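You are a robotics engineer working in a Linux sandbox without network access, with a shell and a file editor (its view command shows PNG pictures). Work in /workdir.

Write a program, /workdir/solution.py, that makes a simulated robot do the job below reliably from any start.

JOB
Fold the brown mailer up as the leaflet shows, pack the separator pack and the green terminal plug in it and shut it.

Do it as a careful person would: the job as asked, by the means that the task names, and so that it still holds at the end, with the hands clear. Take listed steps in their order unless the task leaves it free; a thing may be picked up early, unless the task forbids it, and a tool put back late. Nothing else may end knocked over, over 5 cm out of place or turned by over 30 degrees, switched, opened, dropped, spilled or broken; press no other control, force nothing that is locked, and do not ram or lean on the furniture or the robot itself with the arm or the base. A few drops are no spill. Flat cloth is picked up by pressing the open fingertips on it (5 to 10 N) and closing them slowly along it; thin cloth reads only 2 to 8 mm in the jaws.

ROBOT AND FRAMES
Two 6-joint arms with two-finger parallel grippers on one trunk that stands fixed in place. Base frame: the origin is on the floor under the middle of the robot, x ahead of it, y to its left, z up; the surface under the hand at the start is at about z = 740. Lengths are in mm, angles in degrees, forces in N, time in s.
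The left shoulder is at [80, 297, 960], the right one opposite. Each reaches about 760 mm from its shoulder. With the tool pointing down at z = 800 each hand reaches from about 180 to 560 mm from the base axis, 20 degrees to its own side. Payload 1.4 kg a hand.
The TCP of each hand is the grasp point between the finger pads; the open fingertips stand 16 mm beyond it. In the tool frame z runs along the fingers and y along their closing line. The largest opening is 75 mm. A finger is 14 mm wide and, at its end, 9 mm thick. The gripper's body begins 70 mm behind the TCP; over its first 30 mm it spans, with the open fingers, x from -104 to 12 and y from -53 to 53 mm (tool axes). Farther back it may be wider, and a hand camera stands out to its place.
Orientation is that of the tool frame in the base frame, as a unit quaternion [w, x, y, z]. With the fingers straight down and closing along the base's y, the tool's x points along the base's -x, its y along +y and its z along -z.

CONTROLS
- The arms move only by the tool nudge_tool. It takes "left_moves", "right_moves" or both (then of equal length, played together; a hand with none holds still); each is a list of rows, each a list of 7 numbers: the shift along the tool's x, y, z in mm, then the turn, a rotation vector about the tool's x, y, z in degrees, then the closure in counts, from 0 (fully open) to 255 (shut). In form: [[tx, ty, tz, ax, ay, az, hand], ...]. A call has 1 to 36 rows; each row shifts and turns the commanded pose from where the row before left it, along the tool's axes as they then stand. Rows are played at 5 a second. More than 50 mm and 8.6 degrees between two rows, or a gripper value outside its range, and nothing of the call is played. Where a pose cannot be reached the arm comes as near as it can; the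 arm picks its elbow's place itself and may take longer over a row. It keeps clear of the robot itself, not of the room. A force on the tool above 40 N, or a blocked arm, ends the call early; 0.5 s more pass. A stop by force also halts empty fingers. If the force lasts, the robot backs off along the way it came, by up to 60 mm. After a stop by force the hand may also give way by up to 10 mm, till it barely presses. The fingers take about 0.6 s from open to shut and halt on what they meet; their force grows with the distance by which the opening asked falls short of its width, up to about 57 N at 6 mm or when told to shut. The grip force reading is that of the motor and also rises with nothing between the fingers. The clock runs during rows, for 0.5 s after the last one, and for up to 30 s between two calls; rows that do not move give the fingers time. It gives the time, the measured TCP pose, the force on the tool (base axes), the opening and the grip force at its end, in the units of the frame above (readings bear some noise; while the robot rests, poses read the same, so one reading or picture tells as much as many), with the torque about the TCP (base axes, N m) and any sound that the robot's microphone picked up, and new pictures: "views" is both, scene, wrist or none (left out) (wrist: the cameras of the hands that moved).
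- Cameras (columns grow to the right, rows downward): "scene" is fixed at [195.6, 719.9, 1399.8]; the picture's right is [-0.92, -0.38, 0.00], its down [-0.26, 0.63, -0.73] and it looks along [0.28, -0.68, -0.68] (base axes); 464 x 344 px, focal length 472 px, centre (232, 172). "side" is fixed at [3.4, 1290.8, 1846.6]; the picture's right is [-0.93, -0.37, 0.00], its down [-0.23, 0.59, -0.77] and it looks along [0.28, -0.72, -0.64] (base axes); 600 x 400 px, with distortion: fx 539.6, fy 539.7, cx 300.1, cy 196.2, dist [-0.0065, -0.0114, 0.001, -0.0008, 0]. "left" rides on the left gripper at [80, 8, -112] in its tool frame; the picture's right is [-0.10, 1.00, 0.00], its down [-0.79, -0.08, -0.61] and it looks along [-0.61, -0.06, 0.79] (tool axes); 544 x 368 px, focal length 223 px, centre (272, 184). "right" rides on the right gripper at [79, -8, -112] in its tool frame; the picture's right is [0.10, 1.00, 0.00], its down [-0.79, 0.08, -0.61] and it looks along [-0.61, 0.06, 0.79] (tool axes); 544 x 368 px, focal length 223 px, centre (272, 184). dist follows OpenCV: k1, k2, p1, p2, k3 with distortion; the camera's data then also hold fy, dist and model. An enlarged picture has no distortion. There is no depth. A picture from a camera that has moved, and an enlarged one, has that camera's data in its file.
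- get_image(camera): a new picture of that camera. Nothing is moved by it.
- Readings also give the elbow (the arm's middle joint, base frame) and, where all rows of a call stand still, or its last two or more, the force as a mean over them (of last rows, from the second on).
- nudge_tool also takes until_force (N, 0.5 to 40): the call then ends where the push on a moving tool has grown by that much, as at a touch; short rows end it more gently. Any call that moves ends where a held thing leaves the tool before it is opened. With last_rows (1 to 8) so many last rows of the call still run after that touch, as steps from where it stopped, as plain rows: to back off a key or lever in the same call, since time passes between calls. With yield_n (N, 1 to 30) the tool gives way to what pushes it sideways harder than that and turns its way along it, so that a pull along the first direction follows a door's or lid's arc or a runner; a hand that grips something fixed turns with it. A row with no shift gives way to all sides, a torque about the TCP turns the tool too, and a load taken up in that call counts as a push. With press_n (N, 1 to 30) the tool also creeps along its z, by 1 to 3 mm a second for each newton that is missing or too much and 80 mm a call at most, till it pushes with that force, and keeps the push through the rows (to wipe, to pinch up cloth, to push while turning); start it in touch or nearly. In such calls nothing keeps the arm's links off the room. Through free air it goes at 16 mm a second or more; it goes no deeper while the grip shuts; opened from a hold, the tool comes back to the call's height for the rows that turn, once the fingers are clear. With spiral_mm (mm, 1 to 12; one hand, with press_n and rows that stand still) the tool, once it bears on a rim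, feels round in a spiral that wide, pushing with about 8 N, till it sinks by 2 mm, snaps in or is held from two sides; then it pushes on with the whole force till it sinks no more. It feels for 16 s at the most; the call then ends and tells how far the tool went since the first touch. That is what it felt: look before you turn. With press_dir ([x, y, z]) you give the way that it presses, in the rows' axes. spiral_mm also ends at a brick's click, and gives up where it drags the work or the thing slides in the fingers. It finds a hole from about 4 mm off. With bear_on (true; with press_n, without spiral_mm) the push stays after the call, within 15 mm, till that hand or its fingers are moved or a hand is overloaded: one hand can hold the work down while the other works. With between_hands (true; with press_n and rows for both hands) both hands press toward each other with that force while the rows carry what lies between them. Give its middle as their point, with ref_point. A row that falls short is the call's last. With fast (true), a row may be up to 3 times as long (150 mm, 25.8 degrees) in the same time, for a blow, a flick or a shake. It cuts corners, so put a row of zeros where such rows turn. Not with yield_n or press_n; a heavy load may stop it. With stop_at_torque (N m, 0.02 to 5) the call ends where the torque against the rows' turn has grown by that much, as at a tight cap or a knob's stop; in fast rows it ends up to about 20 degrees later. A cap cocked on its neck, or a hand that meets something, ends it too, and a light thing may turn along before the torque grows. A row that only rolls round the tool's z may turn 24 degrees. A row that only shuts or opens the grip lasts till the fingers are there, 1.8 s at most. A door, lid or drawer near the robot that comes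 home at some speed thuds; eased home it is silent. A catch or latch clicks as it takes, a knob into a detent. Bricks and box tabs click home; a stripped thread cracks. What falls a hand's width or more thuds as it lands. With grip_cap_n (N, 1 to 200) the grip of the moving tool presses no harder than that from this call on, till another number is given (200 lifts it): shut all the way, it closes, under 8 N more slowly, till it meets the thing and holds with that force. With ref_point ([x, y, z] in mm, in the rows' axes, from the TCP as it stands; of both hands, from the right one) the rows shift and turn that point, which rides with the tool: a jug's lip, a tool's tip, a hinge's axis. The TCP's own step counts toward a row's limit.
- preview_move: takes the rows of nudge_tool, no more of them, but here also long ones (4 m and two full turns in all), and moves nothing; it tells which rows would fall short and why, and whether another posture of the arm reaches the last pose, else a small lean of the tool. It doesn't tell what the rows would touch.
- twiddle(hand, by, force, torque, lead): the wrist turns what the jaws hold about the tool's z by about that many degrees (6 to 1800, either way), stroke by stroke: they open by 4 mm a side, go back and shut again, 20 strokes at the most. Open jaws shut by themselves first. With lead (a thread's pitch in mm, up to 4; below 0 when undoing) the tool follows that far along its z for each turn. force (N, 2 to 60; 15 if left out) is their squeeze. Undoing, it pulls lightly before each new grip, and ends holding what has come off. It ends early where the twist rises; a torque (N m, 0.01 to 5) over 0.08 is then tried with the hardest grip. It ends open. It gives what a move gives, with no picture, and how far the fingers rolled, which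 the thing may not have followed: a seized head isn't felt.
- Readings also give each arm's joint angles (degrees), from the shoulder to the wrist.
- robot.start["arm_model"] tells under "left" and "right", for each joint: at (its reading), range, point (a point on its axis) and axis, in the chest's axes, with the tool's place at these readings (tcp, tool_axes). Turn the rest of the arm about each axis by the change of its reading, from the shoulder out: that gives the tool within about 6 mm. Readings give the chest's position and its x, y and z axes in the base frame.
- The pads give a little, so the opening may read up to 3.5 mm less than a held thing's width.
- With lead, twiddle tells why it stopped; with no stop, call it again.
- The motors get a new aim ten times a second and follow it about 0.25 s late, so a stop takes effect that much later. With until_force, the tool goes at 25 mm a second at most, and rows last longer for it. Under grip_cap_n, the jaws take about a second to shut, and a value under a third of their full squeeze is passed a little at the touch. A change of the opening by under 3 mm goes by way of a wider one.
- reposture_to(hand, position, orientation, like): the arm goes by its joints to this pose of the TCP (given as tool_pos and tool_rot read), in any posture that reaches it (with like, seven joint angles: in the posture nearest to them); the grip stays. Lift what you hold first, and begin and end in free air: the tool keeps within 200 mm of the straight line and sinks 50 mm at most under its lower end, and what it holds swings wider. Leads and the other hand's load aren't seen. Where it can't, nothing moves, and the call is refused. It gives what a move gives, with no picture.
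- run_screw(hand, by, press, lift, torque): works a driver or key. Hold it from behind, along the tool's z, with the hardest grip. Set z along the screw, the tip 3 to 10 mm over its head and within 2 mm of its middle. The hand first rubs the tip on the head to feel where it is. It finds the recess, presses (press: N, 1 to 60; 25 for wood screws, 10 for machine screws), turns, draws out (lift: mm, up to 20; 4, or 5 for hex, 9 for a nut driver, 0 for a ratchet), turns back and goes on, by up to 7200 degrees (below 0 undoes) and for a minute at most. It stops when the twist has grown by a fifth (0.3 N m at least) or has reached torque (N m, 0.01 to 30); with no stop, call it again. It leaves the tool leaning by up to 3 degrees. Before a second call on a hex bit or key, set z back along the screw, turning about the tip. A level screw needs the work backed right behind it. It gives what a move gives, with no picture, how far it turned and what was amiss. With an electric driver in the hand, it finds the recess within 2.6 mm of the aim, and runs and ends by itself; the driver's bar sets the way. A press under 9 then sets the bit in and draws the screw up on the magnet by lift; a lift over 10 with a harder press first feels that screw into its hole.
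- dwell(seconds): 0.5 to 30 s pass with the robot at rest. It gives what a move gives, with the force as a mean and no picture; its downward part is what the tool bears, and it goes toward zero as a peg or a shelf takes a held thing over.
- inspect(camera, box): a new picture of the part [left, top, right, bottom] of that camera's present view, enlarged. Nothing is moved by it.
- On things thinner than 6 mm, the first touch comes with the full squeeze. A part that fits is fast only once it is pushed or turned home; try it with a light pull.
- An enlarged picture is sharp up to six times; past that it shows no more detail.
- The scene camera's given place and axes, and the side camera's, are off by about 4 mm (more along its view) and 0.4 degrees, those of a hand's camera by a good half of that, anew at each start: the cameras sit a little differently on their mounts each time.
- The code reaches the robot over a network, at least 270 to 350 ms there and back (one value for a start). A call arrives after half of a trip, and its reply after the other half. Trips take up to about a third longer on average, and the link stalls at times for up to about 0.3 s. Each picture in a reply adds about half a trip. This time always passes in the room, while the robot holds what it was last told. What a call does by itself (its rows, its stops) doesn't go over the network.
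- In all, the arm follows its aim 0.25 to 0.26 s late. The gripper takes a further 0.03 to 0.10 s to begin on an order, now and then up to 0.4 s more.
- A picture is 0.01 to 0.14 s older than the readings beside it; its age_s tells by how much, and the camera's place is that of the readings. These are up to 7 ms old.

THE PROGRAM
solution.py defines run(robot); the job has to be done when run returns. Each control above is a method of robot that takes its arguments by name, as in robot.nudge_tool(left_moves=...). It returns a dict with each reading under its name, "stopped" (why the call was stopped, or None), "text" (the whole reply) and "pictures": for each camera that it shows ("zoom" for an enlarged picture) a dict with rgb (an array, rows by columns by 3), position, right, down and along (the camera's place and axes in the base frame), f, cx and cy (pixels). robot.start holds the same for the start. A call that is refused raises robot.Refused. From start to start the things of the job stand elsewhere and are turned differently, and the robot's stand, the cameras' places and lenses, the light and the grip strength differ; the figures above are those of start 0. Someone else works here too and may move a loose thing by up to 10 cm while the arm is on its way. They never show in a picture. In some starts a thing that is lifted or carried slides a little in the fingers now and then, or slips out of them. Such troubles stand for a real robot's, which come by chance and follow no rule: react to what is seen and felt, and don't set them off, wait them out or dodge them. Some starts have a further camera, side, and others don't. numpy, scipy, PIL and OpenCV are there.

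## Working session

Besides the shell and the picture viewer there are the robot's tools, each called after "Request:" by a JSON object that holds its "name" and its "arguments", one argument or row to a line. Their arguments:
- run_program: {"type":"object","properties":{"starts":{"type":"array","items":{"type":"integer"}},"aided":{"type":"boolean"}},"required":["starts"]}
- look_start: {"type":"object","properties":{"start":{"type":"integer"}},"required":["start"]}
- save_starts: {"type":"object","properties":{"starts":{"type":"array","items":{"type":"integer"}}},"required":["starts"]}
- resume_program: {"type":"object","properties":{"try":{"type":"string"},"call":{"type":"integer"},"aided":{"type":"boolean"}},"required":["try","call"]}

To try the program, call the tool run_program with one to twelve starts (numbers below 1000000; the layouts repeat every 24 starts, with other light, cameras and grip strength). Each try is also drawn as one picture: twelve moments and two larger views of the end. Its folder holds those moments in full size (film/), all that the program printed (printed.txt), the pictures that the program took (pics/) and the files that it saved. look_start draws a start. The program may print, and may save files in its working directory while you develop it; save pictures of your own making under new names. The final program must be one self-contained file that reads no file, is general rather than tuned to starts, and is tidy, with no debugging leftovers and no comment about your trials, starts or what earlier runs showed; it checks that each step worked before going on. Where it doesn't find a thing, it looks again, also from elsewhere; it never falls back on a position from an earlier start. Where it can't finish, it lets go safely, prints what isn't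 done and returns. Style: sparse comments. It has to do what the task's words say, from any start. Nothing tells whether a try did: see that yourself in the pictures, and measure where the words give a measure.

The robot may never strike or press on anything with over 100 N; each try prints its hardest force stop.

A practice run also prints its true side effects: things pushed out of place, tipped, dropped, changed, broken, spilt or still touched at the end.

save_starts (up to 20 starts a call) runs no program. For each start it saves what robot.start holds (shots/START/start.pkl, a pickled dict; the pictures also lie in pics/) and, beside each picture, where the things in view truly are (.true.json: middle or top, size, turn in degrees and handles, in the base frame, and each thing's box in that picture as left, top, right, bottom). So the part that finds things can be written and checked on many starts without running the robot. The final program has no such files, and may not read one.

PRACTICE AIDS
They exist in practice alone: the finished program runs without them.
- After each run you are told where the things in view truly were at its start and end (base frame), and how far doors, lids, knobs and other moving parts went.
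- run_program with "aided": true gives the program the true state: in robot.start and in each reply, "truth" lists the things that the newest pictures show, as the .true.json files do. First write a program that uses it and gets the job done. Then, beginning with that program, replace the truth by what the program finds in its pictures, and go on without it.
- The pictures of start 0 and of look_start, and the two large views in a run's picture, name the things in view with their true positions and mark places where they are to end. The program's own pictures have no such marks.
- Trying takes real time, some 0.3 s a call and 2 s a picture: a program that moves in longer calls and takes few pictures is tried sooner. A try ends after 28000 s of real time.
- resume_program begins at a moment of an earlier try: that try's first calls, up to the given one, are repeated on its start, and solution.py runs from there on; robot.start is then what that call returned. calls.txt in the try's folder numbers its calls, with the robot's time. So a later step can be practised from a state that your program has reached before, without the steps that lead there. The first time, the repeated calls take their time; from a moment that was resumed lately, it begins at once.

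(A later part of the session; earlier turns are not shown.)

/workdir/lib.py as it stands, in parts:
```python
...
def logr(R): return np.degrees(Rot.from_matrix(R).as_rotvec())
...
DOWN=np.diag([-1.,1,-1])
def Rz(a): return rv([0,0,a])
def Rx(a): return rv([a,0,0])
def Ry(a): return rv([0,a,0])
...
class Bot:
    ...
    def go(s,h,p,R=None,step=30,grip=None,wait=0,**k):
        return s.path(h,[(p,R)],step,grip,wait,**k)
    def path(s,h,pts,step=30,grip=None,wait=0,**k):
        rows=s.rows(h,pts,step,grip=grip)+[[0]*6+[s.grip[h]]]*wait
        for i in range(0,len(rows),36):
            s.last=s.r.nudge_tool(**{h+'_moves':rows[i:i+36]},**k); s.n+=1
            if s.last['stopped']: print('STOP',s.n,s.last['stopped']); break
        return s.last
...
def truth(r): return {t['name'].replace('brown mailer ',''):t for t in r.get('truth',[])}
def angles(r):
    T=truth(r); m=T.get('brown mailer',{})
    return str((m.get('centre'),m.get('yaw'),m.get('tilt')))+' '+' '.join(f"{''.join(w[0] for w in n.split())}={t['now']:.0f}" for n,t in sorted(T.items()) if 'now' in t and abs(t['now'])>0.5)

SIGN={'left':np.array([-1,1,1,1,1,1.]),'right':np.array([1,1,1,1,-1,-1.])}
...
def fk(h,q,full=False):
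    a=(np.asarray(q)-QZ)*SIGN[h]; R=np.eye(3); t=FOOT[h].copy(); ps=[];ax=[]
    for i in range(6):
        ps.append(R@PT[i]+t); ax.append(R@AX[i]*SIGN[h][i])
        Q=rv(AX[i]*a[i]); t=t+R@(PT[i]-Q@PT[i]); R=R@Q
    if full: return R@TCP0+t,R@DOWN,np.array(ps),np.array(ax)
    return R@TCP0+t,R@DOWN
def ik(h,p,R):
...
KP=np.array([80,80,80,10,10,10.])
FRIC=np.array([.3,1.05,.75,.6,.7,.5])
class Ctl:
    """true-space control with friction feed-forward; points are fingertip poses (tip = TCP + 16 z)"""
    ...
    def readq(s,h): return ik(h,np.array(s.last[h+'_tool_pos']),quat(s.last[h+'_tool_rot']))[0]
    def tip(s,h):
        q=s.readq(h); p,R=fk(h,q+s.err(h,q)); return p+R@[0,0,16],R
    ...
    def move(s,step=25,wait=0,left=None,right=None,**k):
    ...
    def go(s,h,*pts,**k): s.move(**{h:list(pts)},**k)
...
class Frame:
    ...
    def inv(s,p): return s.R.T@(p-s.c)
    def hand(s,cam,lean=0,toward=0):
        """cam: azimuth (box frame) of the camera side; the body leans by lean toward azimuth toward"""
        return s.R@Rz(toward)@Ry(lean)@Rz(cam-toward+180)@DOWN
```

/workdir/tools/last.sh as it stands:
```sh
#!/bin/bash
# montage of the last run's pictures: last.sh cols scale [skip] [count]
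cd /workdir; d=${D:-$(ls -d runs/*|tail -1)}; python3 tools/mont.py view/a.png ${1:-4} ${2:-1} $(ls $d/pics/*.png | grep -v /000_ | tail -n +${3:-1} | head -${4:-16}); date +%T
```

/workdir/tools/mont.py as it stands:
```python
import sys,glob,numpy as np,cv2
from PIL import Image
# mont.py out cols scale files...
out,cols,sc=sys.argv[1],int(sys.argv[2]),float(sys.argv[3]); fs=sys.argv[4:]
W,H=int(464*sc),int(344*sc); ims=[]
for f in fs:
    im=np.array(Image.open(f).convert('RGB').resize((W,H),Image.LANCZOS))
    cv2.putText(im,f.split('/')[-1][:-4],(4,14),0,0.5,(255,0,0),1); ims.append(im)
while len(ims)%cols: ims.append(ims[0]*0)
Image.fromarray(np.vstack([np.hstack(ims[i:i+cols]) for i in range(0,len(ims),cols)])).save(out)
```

Request:
{"name": "run_program", "arguments": {
  "starts": [22],
  "aided": true
}}

```text
start 22: the program ran to its end; ended at 23 s after 16 calls; force stops 0; side effects: spares box is still touched; spares box front is still touched; picture: runs/010_start22/film.png
truly, at the start (base frame, mm): brown mailer middle [365.0, -53.0, 741.0], turned -98.0 degrees; separator pack middle [488.0, 231.0, 749.0], turned 111.0 degrees; brown mailer inside top [369.0, -54.0, 742.0], turned -98.0 degrees; green terminal plug middle [605.0, -225.0, 749.0], turned -74.0 degrees; brown mailer left front ear middle [298.0, 64.0, 741.0], turned to -0.0 degrees (shut 90.0, open 0.0); brown mailer left wall top middle [385.0, 94.0, 741.0], turned to 0.0 degrees (shut 90.0, open 0.0); brown mailer left outer wall middle [381.0, 62.0, 741.0], turned to -0.0 degrees (shut 90.0, open 0.0); brown mailer left inner wall middle [389.0, 125.0, 741.0], turned to 0.0 degrees (shut 90.0, open 0.0); brown mailer front wall middle [283.0, -42.0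, 741.0], turned to 0.0 degrees (shut 90.0, open 0.0); brown mailer left back ear middle [461.0, 42.0, 741.0], turned to 0.0 degrees (shut 90.0, open 0.0); brown mailer back wall middle [448.0, -64.0, 741.0], turned to -0.0 degrees (shut 90.0, open 0.0); brown mailer left lid wing middle [544.0, 23.0, 741.0], turned to 0.0 degrees (shut 90.0, open 0.0); brown mailer right front ear middle [269.0, -148.0, 741.0], turned to -0.0 degrees (shut 90.0, open 0.0); brown mailer right outer wall middle [349.0, -168.0, 741.0], turned to -0.0 degrees (shut 90.0, open 0.0); brown mailer lid middle [529.0, -76.0, 741.0], turned to -0.0 degrees (shut 90.0, open 0.0); brown mailer right inner wall middle [340.0, -231.0, 741.0], turned to 0.0 degrees (shut 90.0, open 0.0)
truly, at the end (base frame, mm): brown mailer middle [363.0, -53.0, 741.0], turned -98.0 degrees; separator pack middle [488.0, 231.0, 749.0], turned 111.0 degrees; brown mailer inside top [367.0, -54.0, 742.0], turned -98.0 degrees; green terminal plug middle [605.0, -225.0, 749.0], turned -74.0 degrees; brown mailer front wall middle [281.0, -41.0, 741.0], turned to 0.2 degrees (shut 90.0, open 0.0); brown mailer right front ear middle [267.0, -147.0, 741.0], turned to 0.1 degrees (shut 90.0, open 0.0); brown mailer right outer wall middle [346.0, -168.0, 741.0], turned to 0.1 degrees (shut 90.0, open 0.0); brown mailer right wall top middle [342.0, -200.0, 741.0], turned to -0.0 degrees (shut 90.0, open 0.0); brown mailer left front ear middle [298.0, 65.0, 741.0], turned to 0.2 degrees (shut 90.0, open 0.0); brown mailer right inner wall middle [337.0, -231.0, 741.0], turned to -0.0 degrees (shut 90.0, open 0.0); brown mailer left inner wall middle [389.0, 125.0, 741.0], turned to -0.0 degrees (shut 90.0, open 0.0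); brown mailer back wall middle [446.0, -65.0, 741.0], turned to -0.1 degrees (shut 90.0, open 0.0); brown mailer right back ear middle [429.0, -171.0, 741.0], turned to 0.0 degrees (shut 90.0, open 0.0); brown mailer left wall top middle [385.0, 94.0, 741.0], turned to -0.0 degrees (shut 90.0, open 0.0); brown mailer left outer wall middle [380.0, 62.0, 741.0], turned to 0.1 degrees (shut 90.0, open 0.0); brown mailer left back ear middle [460.0, 41.0, 741.0], turned to 0.0 degrees (shut 90.0, open 0.0)
truly, parts that move: brown mailer left front ear turns from 90 (shut) to 0 (open) degrees: -0 at the start, -0 to 0.2 on the way, 0.2 at the end; brown mailer left wall top turns from 90 (shut) to 0 (open) degrees: 0 at the start, 0 to 0 on the way, -0 at the end; brown mailer left outer wall turns from 90 (shut) to 0 (open) degrees: -0 at the start, -0 to 0.1 on the way, 0.1 at the end; brown mailer left inner wall turns from 90 (shut) to 0 (open) degrees: 0 at the start, 0 to 0 on the way, -0 at the end; brown mailer front wall turns from 90 (shut) to 0 (open) degrees: 0 at the start, 0 to 0.2 on the way, 0.2 at the end; brown mailer left back ear turns from 90 (shut) to 0 (open) degrees: 0 at the start, 0 to 0 on the way, 0 at the end; brown mailer back wall turns from 90 (shut) to 0 (open) degrees: -0 at the start, -0.1 to -0 on the way, -0.1 at the end; brown mailer left lid wing turns from 90 (shut) to 0 (open) degrees: 0 at the start, 0 to 0 on the way, 0 at the end
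hover [  41.4 -121.3    4.8] [ 41.  -46.3   6.4] [-0.4 -0.5  2.6] 75.0 0.0
down [  43.9 -123.8   -0.8] [ 43.6 -48.9  -0.3] [ 0.9 -2.7 11.8] 74.9 0.1
([365.0, -53.0, 741.0], -98.0, 0) 
shut [  43.8 -113.2   -1.3] [ 43.5 -52.   -0.1] [ 0.1 -2.7 10.8] 61.3 6.1
([364.0, -53.0, 741.0], -98.0, 0) 
8 [ 44.1 -93.2   4.9] [ 44.  -56.8   0.2] [ 2.6 -3.4  8.9] 36.7 0.0
([366.0, -53.0, 741.0], -98.0, 0) 
16 [ 43.6 -64.8   0.6] [ 43.6 -64.8   0.6] [ 1.3 -1.7  4.2] 0.0 0.0
([362.0, -53.0, 741.0], -98.0, 0) 
24 [ 44.1 -63.5   1.1] [ 44.1 -63.5   1.1] [ 2.1 -3.6  5.7] 0.0 0.0
([362.0, -53.0, 741.0], -98.0, 0) 
32 [ 44.5 -60.3   0.6] [ 44.5 -60.3   0.6] [ 2.3 -6.   4.2] 0.0 0.0
([362.0, -53.0, 741.0], -98.0, 0) 
open [  43.3 -117.2   42.3] [ 44.1 -56.7  -0.2] [-2.6  0.4 10.7] 73.9 0.1
([363.0, -53.0, 741.0], -98.0, 0)
```

```bash
cd /workdir; tools/last.sh 4
```

```text
08:02:46
```

View /workdir/view/a.png

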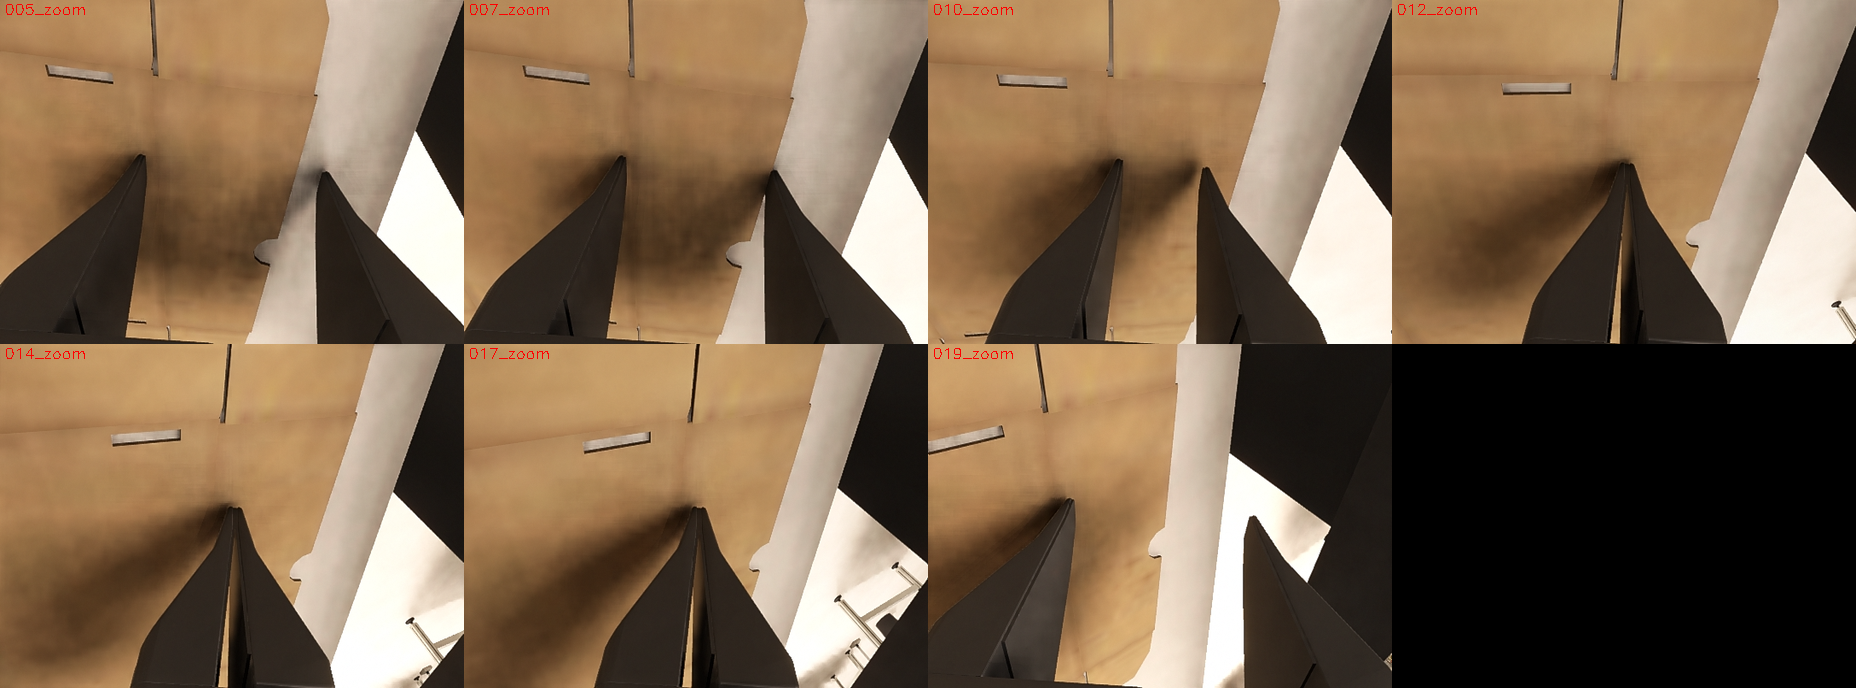

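```bash
cd /workdir; cat >> lib.py <<'E'
def _raw(s,h,qs,**k):
    p,R=s.cmd[h]; out=[]
    for q in qs:
        p2,R2=fk(h,q); out.append([*map(float,R.T@(p2-p)),*map(float,logr(R.T@R2)),int(s.grip[h])]); p,R=p2,R2
    s.cmd[h]=(p,R); s.last=s.r.nudge_tool(**{h+'_moves':out},**k); s.n+=1
Ctl.raw=_raw
E
cat > solution.py <<'E'
import sys,time,pickle; sys.path.insert(0,'/workdir')
from lib import *
np.set_printoptions(precision=2)
def run(robot):
    c=Ctl(robot,{h:pickle.load(open(f'/workdir/cal22_{h}.pkl','rb')) for h in SIGN}); c.start=22
    B=Frame([365,-53.3],-98.0); h='right'
    def H(a): return B.R@Rx(-a)@Ry(10)@Rz(180)@DOWN
    c.move(left=[(B(-220,0,150),)],right=[(B(40,-80,60),H(0))])
    for P in (B(40,-80,50),B(40,80,50)):
        c.go(h,(P,),step=15)
        q0=c.q[h].copy(); qc=q0.copy()
        for d in (-3,-2,-1,-.5,0,.5,.75,1,1.25,1.5,1.75,2,2.25,2.5,3,2,1,.5,.25,0,-.25,-.5,-.75,-1):
            qc=q0+d*np.array([.5,1,1,1,1,1]); c.raw(h,[qc]); print(d,c.readq(h)-q0,c.readq(h)-qc)
        for k in range(3):
            c.raw(h,[q0+FRIC*a*(-1)**k for a in (2.6,2.6,-2.3,-2.3,2,2,-1.7,-1.7,1.4,1.4,-1.1,-1.1,.8,0)]); print('dither',c.readq(h)-q0,c.tip(h)[0]-P)
        for k in range(3):
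            c.raw(h,[q0+FRIC*a*(-1)**(i+k) for i,a in enumerate((5,4.6,4.2,3.8,3.4,3,2.6,2.2,1.8,1.4,0))]); print('fast',c.readq(h)-q0,c.tip(h)[0]-P)
E
```

```text
(no output)
```

Request:
{"name": "run_program", "arguments": {
  "starts": [22]
}}

```text
start 22: the program crashed; ended at 6 s after 3 calls; force stops 0; side effects: none; picture: runs/011_start22/film.png
truly, at the start (base frame, mm): brown mailer middle [365.0, -53.0, 741.0], turned -98.0 degrees; separator pack middle [488.0, 231.0, 749.0], turned 111.0 degrees; brown mailer inside top [369.0, -54.0, 742.0], turned -98.0 degrees; green terminal plug middle [605.0, -225.0, 749.0], turned -74.0 degrees; brown mailer left front ear middle [298.0, 64.0, 741.0], turned to -0.0 degrees (shut 90.0, open 0.0); brown mailer left wall top middle [385.0, 94.0, 741.0], turned to 0.0 degrees (shut 90.0, open 0.0); brown mailer left outer wall middle [381.0, 62.0, 741.0], turned to -0.0 degrees (shut 90.0, open 0.0); brown mailer left inner wall middle [389.0, 125.0, 741.0], turned to 0.0 degrees (shut 90.0, open 0.0); brown mailer front wall middle [283.0, -42.0, 741.0], turned to 0.0 degrees (shut 90.0, open 0.0); brown mailer left back ear middle [461.0, 42.0, 741.0], turned to 0.0 degrees (shut 90.0, open 0.0); brown mailer back wall middle [448.0, -64.0, 741.0], turned to -0.0 degrees (shut 90.0, open 0.0); brown mailer left lid wing middle [544.0, 23.0, 741.0], turned to 0.0 degrees (shut 90.0, open 0.0); brown mailer right front ear middle [269.0, -148.0, 741.0], turned to -0.0 degrees (shut 90.0, open 0.0); brown mailer right outer wall middle [349.0, -168.0, 741.0], turned to -0.0 degrees (shut 90.0, open 0.0); brown mailer lid middle [529.0, -76.0, 741.0], turned to -0.0 degrees (shut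 90.0, open 0.0); brown mailer right inner wall middle [340.0, -231.0, 741.0], turned to 0.0 degrees (shut 90.0, open 0.0)
truly, at the end (base frame, mm): brown mailer middle [365.0, -53.0, 741.0], turned -98.0 degrees; separator pack middle [488.0, 231.0, 749.0], turned 111.0 degrees; brown mailer inside top [369.0, -54.0, 742.0], turned -98.0 degrees; green terminal plug middle [605.0, -225.0, 749.0], turned -74.0 degrees; brown mailer front wall middle [283.0, -42.0, 741.0], turned to 0.0 degrees (shut 90.0, open 0.0); brown mailer right front ear middle [269.0, -148.0, 741.0], turned to -0.0 degrees (shut 90.0, open 0.0); brown mailer right outer wall middle [349.0, -168.0, 741.0], turned to -0.0 degrees (shut 90.0, open 0.0); brown mailer right wall top middle [345.0, -200.0, 741.0], turned to 0.0 degrees (shut 90.0, open 0.0); brown mailer right inner wall middle [340.0, -231.0, 741.0], turned to 0.0 degrees (shut 90.0, open 0.0); brown mailer left front ear middle [298.0, 64.0, 741.0], turned to -0.0 degrees (shut 90.0, open 0.0); brown mailer left inner wall middle [389.0, 125.0, 741.0], turned to 0.0 degrees (shut 90.0, open 0.0); brown mailer left wall top middle [385.0, 94.0, 741.0], turned to 0.0 degrees (shut 90.0, open 0.0); brown mailer back wall middle [448.0, -64.0, 741.0], turned to -0.0 degrees (shut 90.0, open 0.0); brown mailer right back ear middle [431.0, -170.0, 741.0], turned to 0.0 degrees (shut 90.0, open 0.0); brown mailer left outer wall middle [381.0, 62.0, 741.0], turned to -0.0 degrees (shut 90.0, open 0.0); brown mailer left back ear middle [461.0, 42.0, 741.0], turned to 0.0 degrees (shut 90.0, open 0.0)
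truly, parts that move: brown mailer left front ear turns from 90 (shut) to 0 (open) degrees: -0 at the start, -0 to -0 on the way, -0 at the end; brown mailer left wall top turns from 90 (shut) to 0 (open) degrees: 0 at the start, 0 to 0 on the way, 0 at the end; brown mailer left outer wall turns from 90 (shut) to 0 (open) degrees: -0 at the start, -0 to -0 on the way, -0 at the end; brown mailer left inner wall turns from 90 (shut) to 0 (open) degrees: 0 at the start, 0 to 0 on the way, 0 at the end; brown mailer front wall turns from 90 (shut) to 0 (open) degrees: 0 at the start, 0 to 0 on the way, 0 at the end; brown mailer left back ear turns from 90 (shut) to 0 (open) degrees: 0 at the start, 0 to 0 on the way, 0 at the end; brown mailer back wall turns from 90 (shut) to 0 (open) degrees: -0 at the start, -0 to -0 on the way, -0 at the end; brown mailer left lid wing turns from 90 (shut) to 0 (open) degrees: 0 at the start, 0 to 0 on the way, 0 at the end
Traceback (most recent call last):
  File "solution.py", line 13, in run
    qc=q0+d*np.array([.5,1,1,1,1,1]); c.raw(h,[qc]); print(d,c.readq(h)-q0,c.readq(h)-qc)
                                      ~~~~~^^^^^^^^
  File "/workdir/lib.py", line 163, in _raw
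    s.cmd[h]=(p,R); s.last=s.r.nudge_tool(**{h+'_moves':out},**k); s.n+=1
                           ~~~~~~~~~~~~~~^^^^^^^^^^^^^^^^^^^^^^^^
Refused: row 1 steps farther than a row can; nothing moved
```

```bash
cd /workdir; head -32 $(ls -d runs/*|tail -1)/printed.txt
```

```text
Traceback (most recent call last):
  File "solution.py", line 13, in run
    qc=q0+d*np.array([.5,1,1,1,1,1]); c.raw(h,[qc]); print(d,c.readq(h)-q0,c.readq(h)-qc)
                                      ~~~~~^^^^^^^^
  File "/workdir/lib.py", line 163, in _raw
    s.cmd[h]=(p,R); s.last=s.r.nudge_tool(**{h+'_moves':out},**k); s.n+=1
                           ~~~~~~~~~~~~~~^^^^^^^^^^^^^^^^^^^^^^^^
Refused: row 1 steps farther than a row can; nothing moved
```

```bash
cd /workdir; sed -i 's/for d in (-3,-2,-1,/for d in (-1,-2,-1,/; s/(2.6,2.6,-2.3,-2.3,2,2,-1.7,-1.7,1.4,1.4,-1.1,-1.1,.8,0)/(2,2,-1.8,-1.8,1.6,1.6,-1.4,-1.4,1.2,1.2,-1,-1,0)/; s/(5,4.6,4.2,3.8,3.4,3,2.6,2.2,1.8,1.4,0))\])/(4,3.8,3.4,3,2.6,2.2,1.8,1.4,0))],fast=True)/' solution.py
```

```text
(no output)
```

Request:
{"name": "run_program", "arguments": {
  "starts": [22]
}}

```text
start 22: the program crashed; ended at 30 s after 27 calls; force stops 0; side effects: none; picture: runs/012_start22/film.png
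truly, at the start (base frame, mm): brown mailer middle [365.0, -53.0, 741.0], turned -98.0 degrees; separator pack middle [488.0, 231.0, 749.0], turned 111.0 degrees; brown mailer inside top [369.0, -54.0, 742.0], turned -98.0 degrees; green terminal plug middle [605.0, -225.0, 749.0], turned -74.0 degrees; brown mailer left front ear middle [298.0, 64.0, 741.0], turned to -0.0 degrees (shut 90.0, open 0.0); brown mailer left wall top middle [385.0, 94.0, 741.0], turned to 0.0 degrees (shut 90.0, open 0.0); brown mailer left outer wall middle [381.0, 62.0, 741.0], turned to -0.0 degrees (shut 90.0, open 0.0); brown mailer left inner wall middle [389.0, 125.0, 741.0], turned to 0.0 degrees (shut 90.0, open 0.0); brown mailer front wall middle [283.0, -42.0, 741.0], turned to 0.0 degrees (shut 90.0, open 0.0); brown mailer left back ear middle [461.0, 42.0, 741.0], turned to 0.0 degrees (shut 90.0, open 0.0); brown mailer back wall middle [448.0, -64.0, 741.0], turned to -0.0 degrees (shut 90.0, open 0.0); brown mailer left lid wing middle [544.0, 23.0, 741.0], turned to 0.0 degrees (shut 90.0, open 0.0); brown mailer right front ear middle [269.0, -148.0, 741.0], turned to -0.0 degrees (shut 90.0, open 0.0); brown mailer right outer wall middle [349.0, -168.0, 741.0], turned to -0.0 degrees (shut 90.0, open 0.0); brown mailer lid middle [529.0, -76.0, 741.0], turned to -0.0 degrees (shut 90.0, open 0.0); brown mailer right inner wall middle [340.0, -231.0, 741.0], turned to 0.0 degrees (shut 90.0, open 0.0)
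truly, at the end (base frame, mm): brown mailer middle [365.0, -53.0, 741.0], turned -98.0 degrees; separator pack middle [488.0, 231.0, 749.0], turned 111.0 degrees; brown mailer inside top [369.0, -54.0, 742.0], turned -98.0 degrees; green terminal plug middle [605.0, -225.0, 749.0], turned -74.0 degrees; brown mailer front wall middle [283.0, -42.0, 741.0], turned to 0.0 degrees (shut 90.0, open 0.0); brown mailer right front ear middle [269.0, -148.0, 741.0], turned to -0.0 degrees (shut 90.0, open 0.0); brown mailer right outer wall middle [349.0, -168.0, 741.0], turned to -0.0 degrees (shut 90.0, open 0.0); brown mailer right wall top middle [345.0, -200.0, 741.0], turned to 0.0 degrees (shut 90.0, open 0.0); brown mailer left front ear middle [298.0, 64.0, 741.0], turned to -0.0 degrees (shut 90.0, open 0.0); brown mailer right inner wall middle [340.0, -231.0, 741.0], turned to 0.0 degrees (shut 90.0, open 0.0); brown mailer left inner wall middle [389.0, 125.0, 741.0], turned to 0.0 degrees (shut 90.0, open 0.0); brown mailer back wall middle [448.0, -64.0, 741.0], turned to -0.0 degrees (shut 90.0, open 0.0); brown mailer left wall top middle [385.0, 94.0, 741.0], turned to 0.0 degrees (shut 90.0, open 0.0); brown mailer right back ear middle [431.0, -170.0, 741.0], turned to 0.0 degrees (shut 90.0, open 0.0); brown mailer left outer wall middle [381.0, 62.0, 741.0], turned to -0.0 degrees (shut 90.0, open 0.0); brown mailer left back ear middle [461.0, 42.0, 741.0], turned to 0.0 degrees (shut 90.0, open 0.0)
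truly, parts that move: brown mailer left front ear turns from 90 (shut) to 0 (open) degrees: -0 at the start, -0 to -0 on the way, -0 at the end; brown mailer left wall top turns from 90 (shut) to 0 (open) degrees: 0 at the start, 0 to 0 on the way, 0 at the end; brown mailer left outer wall turns from 90 (shut) to 0 (open) degrees: -0 at the start, -0 to -0 on the way, -0 at the end; brown mailer left inner wall turns from 90 (shut) to 0 (open) degrees: 0 at the start, 0 to 0 on the way, 0 at the end; brown mailer front wall turns from 90 (shut) to 0 (open) degrees: 0 at the start, 0 to 0 on the way, 0 at the end; brown mailer left back ear turns from 90 (shut) to 0 (open) degrees: 0 at the start, 0 to 0 on the way, 0 at the end; brown mailer back wall turns from 90 (shut) to 0 (open) degrees: -0 at the start, -0 to -0 on the way, -0 at the end; brown mailer left lid wing turns from 90 (shut) to 0 (open) degrees: 0 at the start, 0 to 0 on the way, 0 at the end
[-0.28 -0.5  -1.12 -0.84 -0.99 -1.12] [-0.03 -0.   -0.62 -0.34 -0.49 -0.62]
0 [-0.23 -0.57 -0.22 -0.75 -0.51 -0.37] [-0.23 -0.57 -0.22 -0.75 -0.51 -0.37]
0.5 [-0.25 -0.55  0.16 -0.22 -0.44 -0.05] [-0.5  -1.05 -0.34 -0.72 -0.94 -0.55]
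0.75 [ 0.08 -0.17  0.18  0.33  0.12  0.33] [-0.3  -0.92 -0.57 -0.42 -0.63 -0.42]
1 [ 0.1  -0.11  0.66  0.35  0.19  0.47] [-0.4  -1.11 -0.34 -0.65 -0.81 -0.53]
1.25 [0.13 0.26 0.77 0.71 0.6  0.83] [-0.5  -0.99 -0.48 -0.54 -0.65 -0.42]
1.5 [0.51 0.34 1.15 0.96 0.92 0.98] [-0.24 -1.16 -0.35 -0.54 -0.58 -0.52]
1.75 [0.44 0.8  1.25 1.31 0.83 1.2 ] [-0.44 -0.95 -0.5  -0.44 -0.92 -0.55]
2 [0.56 1.14 1.24 1.81 1.23 1.65] [-0.44 -0.86 -0.76 -0.19 -0.77 -0.35]
2.25 [0.65 1.19 1.78 1.8  1.4  1.72] [-0.47 -1.06 -0.47 -0.45 -0.85 -0.53]
2.5 [0.89 1.71 1.79 2.33 1.77 2.14] [-0.36 -0.79 -0.71 -0.17 -0.73 -0.36]
3 [0.9  2.01 2.47 2.54 2.09 2.41] [-0.6  -0.99 -0.53 -0.46 -0.91 -0.59]
2 [0.75 2.08 2.2  2.63 2.09 2.26] [-0.25  0.08  0.2   0.63  0.09  0.26]
1 [0.51 2.01 1.46 1.73 1.91 1.61] [0.01 1.01 0.46 0.73 0.91 0.61]
0.5 [0.32 1.93 0.75 1.44 1.28 0.85] [0.07 1.43 0.25 0.94 0.78 0.35]
0.25 [0.25 1.56 0.83 0.76 0.79 0.54] [0.13 1.31 0.58 0.51 0.54 0.29]
0 [0.15 1.58 0.3  0.82 0.7  0.38] [0.15 1.58 0.3  0.82 0.7  0.38]
-0.25 [0.07 1.05 0.42 0.2  0.54 0.04] [0.19 1.3  0.67 0.45 0.79 0.29]
-0.5 [-0.09  0.69  0.16  0.19 -0.02 -0.2 ] [0.16 1.19 0.66 0.69 0.48 0.3 ]
-0.75 [-0.17  0.6  -0.22 -0.03 -0.09 -0.3 ] [0.21 1.35 0.53 0.72 0.66 0.45]
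-1 [-0.19  0.16 -0.23 -0.37 -0.29 -0.75] [0.31 1.16 0.77 0.63 0.71 0.25]
Traceback (most recent call last):
  File "solution.py", line 15, in run
    c.raw(h,[q0+FRIC*a*(-1)**k for a in (2,2,-1.8,-1.8,1.6,1.6,-1.4,-1.4,1.2,1.2,-1,-1,0)]); print('dither',c.readq(h)-q0,c.tip(h)[0]-P)
    ~~~~~^^^^^^^^^^^^^^^^^^^^^^^^^^^^^^^^^^^^^^^^^^^^^^^^^^^^^^^^^^^^^^^^^^^^^^^^^^^^^^^^^^
  File "/workdir/lib.py", line 163, in _raw
    s.cmd[h]=(p,R); s.last=s.r.nudge_tool(**{h+'_moves':out},**k); s.n+=1
                           ~~~~~~~~~~~~~~^^^^^^^^^^^^^^^^^^^^^^^^
Refused: row 3 steps farther than a row can; nothing moved
```

```bash
cd /workdir; head -32 $(ls -d runs/*|tail -1)/printed.txt
```

```text
-1 [-0.06  0.19 -0.14 -0.41 -0.24 -0.31] [0.44 1.19 0.86 0.59 0.76 0.69]
-2 [-0.72 -0.53 -1.93 -1.01 -1.22 -1.38] [0.28 1.47 0.07 0.99 0.78 0.62]
-1 [-0.5  -0.6  -1.87 -1.24 -1.17 -1.32] [-0.    0.4  -0.87 -0.24 -0.17 -0.32]
-0.5 [-0.28 -0.5  -1.12 -0.84 -0.99 -1.12] [-0.03 -0.   -0.62 -0.34 -0.49 -0.62]
0 [-0.23 -0.57 -0.22 -0.75 -0.51 -0.37] [-0.23 -0.57 -0.22 -0.75 -0.51 -0.37]
0.5 [-0.25 -0.55  0.16 -0.22 -0.44 -0.05] [-0.5  -1.05 -0.34 -0.72 -0.94 -0.55]
0.75 [ 0.08 -0.17  0.18  0.33  0.12  0.33] [-0.3  -0.92 -0.57 -0.42 -0.63 -0.42]
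1 [ 0.1  -0.11  0.66  0.35  0.19  0.47] [-0.4  -1.11 -0.34 -0.65 -0.81 -0.53]
1.25 [0.13 0.26 0.77 0.71 0.6  0.83] [-0.5  -0.99 -0.48 -0.54 -0.65 -0.42]
1.5 [0.51 0.34 1.15 0.96 0.92 0.98] [-0.24 -1.16 -0.35 -0.54 -0.58 -0.52]
1.75 [0.44 0.8  1.25 1.31 0.83 1.2 ] [-0.44 -0.95 -0.5  -0.44 -0.92 -0.55]
2 [0.56 1.14 1.24 1.81 1.23 1.65] [-0.44 -0.86 -0.76 -0.19 -0.77 -0.35]
2.25 [0.65 1.19 1.78 1.8  1.4  1.72] [-0.47 -1.06 -0.47 -0.45 -0.85 -0.53]
2.5 [0.89 1.71 1.79 2.33 1.77 2.14] [-0.36 -0.79 -0.71 -0.17 -0.73 -0.36]
3 [0.9  2.01 2.47 2.54 2.09 2.41] [-0.6  -0.99 -0.53 -0.46 -0.91 -0.59]
2 [0.75 2.08 2.2  2.63 2.09 2.26] [-0.25  0.08  0.2   0.63  0.09  0.26]
1 [0.51 2.01 1.46 1.73 1.91 1.61] [0.01 1.01 0.46 0.73 0.91 0.61]
0.5 [0.32 1.93 0.75 1.44 1.28 0.85] [0.07 1.43 0.25 0.94 0.78 0.35]
0.25 [0.25 1.56 0.83 0.76 0.79 0.54] [0.13 1.31 0.58 0.51 0.54 0.29]
0 [0.15 1.58 0.3  0.82 0.7  0.38] [0.15 1.58 0.3  0.82 0.7  0.38]
-0.25 [0.07 1.05 0.42 0.2  0.54 0.04] [0.19 1.3  0.67 0.45 0.79 0.29]
-0.5 [-0.09  0.69  0.16  0.19 -0.02 -0.2 ] [0.16 1.19 0.66 0.69 0.48 0.3 ]
-0.75 [-0.17  0.6  -0.22 -0.03 -0.09 -0.3 ] [0.21 1.35 0.53 0.72 0.66 0.45]
-1 [-0.19  0.16 -0.23 -0.37 -0.29 -0.75] [0.31 1.16 0.77 0.63 0.71 0.25]
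Traceback (most recent call last):
  File "solution.py", line 15, in run
    c.raw(h,[q0+FRIC*a*(-1)**k for a in (2,2,-1.8,-1.8,1.6,1.6,-1.4,-1.4,1.2,1.2,-1,-1,0)]); print('dither',c.readq(h)-q0,c.tip(h)[0]-P)
    ~~~~~^^^^^^^^^^^^^^^^^^^^^^^^^^^^^^^^^^^^^^^^^^^^^^^^^^^^^^^^^^^^^^^^^^^^^^^^^^^^^^^^^^
```

```bash
cd /workdir
python3 - <<'E'
s=open('lib.py').read()
s=s.replace("FRIC=np.array([.3,1.05,.75,.6,.7,.5])","FRIC=np.array([.32,1.1,.55,.6,.7,.47])")
s+='''
def _settle(s,h,tol=1.5,n=4,w=(1,1,1)):
    for i in range(n):
        e=s.tip(h)[0]-s.aim[h][0]
        if np.linalg.norm(e*w)<tol: break
        q=s.readq(h); qc=ik(h,*s.cmd[h])[0]; d=s.q[h]-q; on=np.abs(d)>.17
        s.raw(h,[np.where(on,s.q[h]+np.sign(d)*np.maximum(FRIC,np.sign(d)*(qc-q)-np.abs(d)+.2),q+.5*(qc-q))])
        s.side[h]=np.where(on,np.sign(d),s.side[h])
    return i
Ctl.settle=_settle
'''
open('lib.py','w').write(s)
E
cat > solution.py <<'E'
import sys,time,pickle; sys.path.insert(0,'/workdir')
from lib import *
def run(robot):
    c=Ctl(robot,{h:pickle.load(open(f'/workdir/cal22_{h}.pkl','rb')) for h in SIGN}); c.start=22
    B=Frame([365,-53.3],-98.0); h='right'
    c.move(left=[(B(-220,0,150),)])
    for lean,cap,u in ((0,3,45),(20,5,55),(-15,0,40)):
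        def H(a): return B.R@Rx(-a)@Ry(lean)@Rz(180)@DOWN
        sg=np.sign((H(0)@[0,1,0])@(B.R@[0,-1,0])); tx=5*np.sign(lean)
        def R(u,v,z,a,w,g,F=(0,0,0)): return (B(u,v,z)-H(a)@[tx,-sg*w/2,0],H(a),g,B.R@np.array(F,float))
        def show(t):
            p,Q=c.tip('right'); w=c.last['right_grip_width']
            print(t,B.inv(p+Q@[tx,sg*w/2,0]),B.inv(p+Q@[tx,-sg*w/2,0]),B.R.T@c.last['right_force'],w,c.last['right_grip_force'])
        def z(): c.n+=1; r=robot.inspect(camera='right',box=[120,60,420,260]); print(angles(r)); return r
        c.ff[h]=1
        c.go(h,R(u,-42,40,-1.3,75,0),R(u,-42,7,-1.3,75,0),step=15,wait=1,grip_cap_n=200); show('hover'); print(c.settle(h)); show('settled')
        c.ff[h]=0
        c.go(h,R(u,-42,2,-1.3,75,0,(0,0,-14)),wait=1); show('down')
        if cap: g=255; c.go(h,R(u,-42,2,-1.3,72,g,(0,0,-14)),wait=8,grip_cap_n=cap)
        else: g=24; c.go(h,R(u,-42,2,-1.3,70,g,(0,0,-14)),wait=4)
        show('shut'); z()
        w=c.last['right_grip_width']
        for a in (2,5,10,20):
            c.go(h,*[R(u,-42,2,a-k,w,g,(0,0,-14)) for k in (2,1,0)],wait=1); show(a); r=z()
            if c.last['right_grip_width']<50: break
        c.go(h,R(u,-42,2,a,75,0,(0,0,-12)),wait=4); c.go(h,R(u,-42,40,a,75,0)); r=z()
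        m=truth(r)['brown mailer']; B=Frame(m['centre'],m['yaw'])
E
```

```text
(no output)
```

Request:
{"name": "run_program", "arguments": {
  "starts": [22],
  "aided": true
}}

```text
start 22: the program ran to its end; ended at 61 s after 42 calls; force stops 0; side effects: none; picture: runs/013_start22/film.png
truly, at the start (base frame, mm): brown mailer middle [365.0, -53.0, 741.0], turned -98.0 degrees; separator pack middle [488.0, 231.0, 749.0], turned 111.0 degrees; brown mailer inside top [369.0, -54.0, 742.0], turned -98.0 degrees; green terminal plug middle [605.0, -225.0, 749.0], turned -74.0 degrees; brown mailer left front ear middle [298.0, 64.0, 741.0], turned to -0.0 degrees (shut 90.0, open 0.0); brown mailer left wall top middle [385.0, 94.0, 741.0], turned to 0.0 degrees (shut 90.0, open 0.0); brown mailer left outer wall middle [381.0, 62.0, 741.0], turned to -0.0 degrees (shut 90.0, open 0.0); brown mailer left inner wall middle [389.0, 125.0, 741.0], turned to 0.0 degrees (shut 90.0, open 0.0); brown mailer front wall middle [283.0, -42.0, 741.0], turned to 0.0 degrees (shut 90.0, open 0.0); brown mailer left back ear middle [461.0, 42.0, 741.0], turned to 0.0 degrees (shut 90.0, open 0.0); brown mailer back wall middle [448.0, -64.0, 741.0], turned to -0.0 degrees (shut 90.0, open 0.0); brown mailer left lid wing middle [544.0, 23.0, 741.0], turned to 0.0 degrees (shut 90.0, open 0.0); brown mailer right front ear middle [269.0, -148.0, 741.0], turned to -0.0 degrees (shut 90.0, open 0.0); brown mailer right outer wall middle [349.0, -168.0, 741.0], turned to -0.0 degrees (shut 90.0, open 0.0); brown mailer lid middle [529.0, -76.0, 741.0], turned to -0.0 degrees (shut 90.0, open 0.0); brown mailer right inner wall middle [340.0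, -231.0, 741.0], turned to 0.0 degrees (shut 90.0, open 0.0)
truly, at the end (base frame, mm): brown mailer middle [364.0, -53.0, 741.0], turned -98.0 degrees; separator pack middle [488.0, 231.0, 749.0], turned 111.0 degrees; brown mailer inside top [368.0, -54.0, 742.0], turned -98.0 degrees; green terminal plug middle [605.0, -225.0, 749.0], turned -74.0 degrees; brown mailer front wall middle [282.0, -42.0, 741.0], turned to 0.2 degrees (shut 90.0, open 0.0); brown mailer right front ear middle [268.0, -148.0, 741.0], turned to 0.1 degrees (shut 90.0, open 0.0); brown mailer right outer wall middle [348.0, -168.0, 741.0], turned to 0.3 degrees (shut 90.0, open 0.0); brown mailer right wall top middle [343.0, -200.0, 741.0], turned to -0.0 degrees (shut 90.0, open 0.0); brown mailer right inner wall middle [339.0, -232.0, 741.0], turned to -0.0 degrees (shut 90.0, open 0.0); brown mailer left front ear middle [298.0, 64.0, 741.0], turned to -0.0 degrees (shut 90.0, open 0.0); brown mailer left inner wall middle [389.0, 125.0, 742.0], turned to -0.0 degrees (shut 90.0, open 0.0); brown mailer back wall middle [447.0, -65.0, 741.0], turned to 0.0 degrees (shut 90.0, open 0.0); brown mailer right back ear middle [430.0, -171.0, 741.0], turned to 0.2 degrees (shut 90.0, open 0.0); brown mailer left wall top middle [385.0, 94.0, 741.0], turned to -0.0 degrees (shut 90.0, open 0.0); brown mailer left outer wall middle [380.0, 62.0, 741.0], turned to 0.3 degrees (shut 90.0, open 0.0); brown mailer left back ear middle [460.0, 41.0, 741.0], turned to 0.3 degrees (shut 90.0, open 0.0)
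truly, parts that move: brown mailer left front ear turns from 90 (shut) to 0 (open) degrees: -0 at the start, -0 to -0 on the way, -0 at the end; brown mailer left wall top turns from 90 (shut) to 0 (open) degrees: 0 at the start, 0 to 0 on the way, -0 at the end; brown mailer left outer wall turns from 90 (shut) to 0 (open) degrees: -0 at the start, -0 to 0.7 on the way, 0.3 at the end; brown mailer left inner wall turns from 90 (shut) to 0 (open) degrees: 0 at the start, 0 to 0 on the way, -0 at the end; brown mailer front wall turns from 90 (shut) to 0 (open) degrees: 0 at the start, 0 to 7.2 on the way, 0.2 at the end; brown mailer left back ear turns from 90 (shut) to 0 (open) degrees: 0 at the start, 0 to 0.3 on the way, 0.3 at the end; brown mailer back wall turns from 90 (shut) to 0 (open) degrees: -0 at the start, -0 to 0.1 on the way, 0 at the end; brown mailer left lid wing turns from 90 (shut) to 0 (open) degrees: 0 at the start, 0 to 0 on the way, 0 at the end
hover [  43.9 -117.8    4.5] [ 44.1 -42.9   6. ] [-0.2 -0.   2.5] 75.0 0.0
1
settled [  44.1 -116.2    5.4] [ 43.7 -41.2   7.2] [-2.1  1.3 -2.1] 75.0 0.1
down [  43.5 -117.7   -2.4] [ 43.3 -42.8  -1.2] [-1.  -0.2 11.7] 74.9 0.0
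shut [  43.9 -113.4   -2.6] [ 43.8 -43.8  -1.1] [ 0.5 -1.  12.6] 69.6 2.3
([364.0, -53.0, 741.0], -98.0, 0) 
2 [ 43.6 -99.1  -0.9] [ 43.8 -45.8  -1.1] [ 1.1 -2.   9.1] 53.3 0.0
([363.0, -53.0, 741.0], -98.0, 0) 
5 [ 42.7 -79.5  -0.5] [ 42.5 -51.1  -1.4] [ 1.7 -0.3  9.2] 28.4 0.4
([361.0, -52.0, 741.0], -98.0, 0) 
([364.0, -53.0, 741.0], -98.0, 0) 
hover [  57.8 -117.1    3.6] [ 57.6 -42.2   4.9] [-0.8 -0.3  1.7] 75.0 0.0
1
settled [  55.9 -116.3    4.9] [ 55.7 -41.3   6.7] [-1.   1.9 -2.3] 75.0 0.0
down [  59.5 -120.3    0.4] [ 59.3 -45.5   1.3] [-0.5 -0.8 14. ] 74.8 0.0
shut [  59.8 -113.8   -0.2] [ 59.7 -47.2   1.2] [ 0.8 -4.  13.5] 66.7 8.0
([364.0, -53.0, 741.0], -98.0, 0) 
2 [  60.3 -112.8    2.9] [ 60.1 -46.2   1. ] [-0.8 -6.  15. ] 66.6 7.5
([364.0, -53.0, 741.0], -98.0, 0) fw=4
5 [  60.6 -112.     6. ] [ 60.2 -45.8   0.7] [ 0.6 -5.  13.8] 66.4 5.9
([364.0, -53.0, 741.0], -98.0, 0) fw=7
10 [ 60.5 -95.6   7.9] [ 60.4 -47.3   0.8] [ 1.  -2.7 10.5] 48.8 0.1
([362.0, -53.0, 741.0], -98.0, 0) 
([362.0, -53.0, 741.0], -98.0, 0) 
hover [  40.7 -116.5    4.8] [ 40.5 -41.9   6.6] [ 0.2 -0.3  1.7] 74.6 0.1
0
settled [  40.7 -116.5    4.8] [ 40.5 -41.9   6.6] [ 0.2 -0.3  1.7] 74.6 0.1
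down [  31.8 -113.7   -3.8] [ 31.6 -39.3  -2. ] [ 2.9 -0.7 12.3] 74.4 0.0
shut [  31.9 -111.2   -3.9] [ 32.2 -43.5  -2.4] [ 2.1 -2.2 12.2] 67.8 1.7
([363.0, -53.0, 741.0], -98.0, 0) fw=1 low=1
2 [  32.6 -110.8   -2. ] [ 32.9 -43.   -2.8] [ 2.7 -5.  11.3] 67.8 2.1
([363.0, -53.0, 741.0], -98.0, 0) fw=3 low=1
5 [  32.3 -110.3    1.5] [ 32.8 -42.7  -3. ] [ 3.3 -5.3 11.8] 67.7 1.4
([363.0, -53.0, 741.0], -98.0, 0) fw=6 low=1
10 [  32.9 -108.6    7.1] [ 33.2 -42.2  -3. ] [ 3.6 -5.9 12.4] 67.1 0.1
([363.0, -53.0, 741.0], -98.0, 0) low=1
20 [  33.5 -105.    17.8] [ 33.7 -41.3  -3. ] [ 3.6 -5.7 13.3] 67.0 0.0
([363.0, -53.0, 741.0], -98.0, 0) low=1
([364.0, -53.0, 741.0], -98.0, 0)
```

```bash
cd /workdir; tools/last.sh 5 0.8 1 20
```

```text
08:07:00
```

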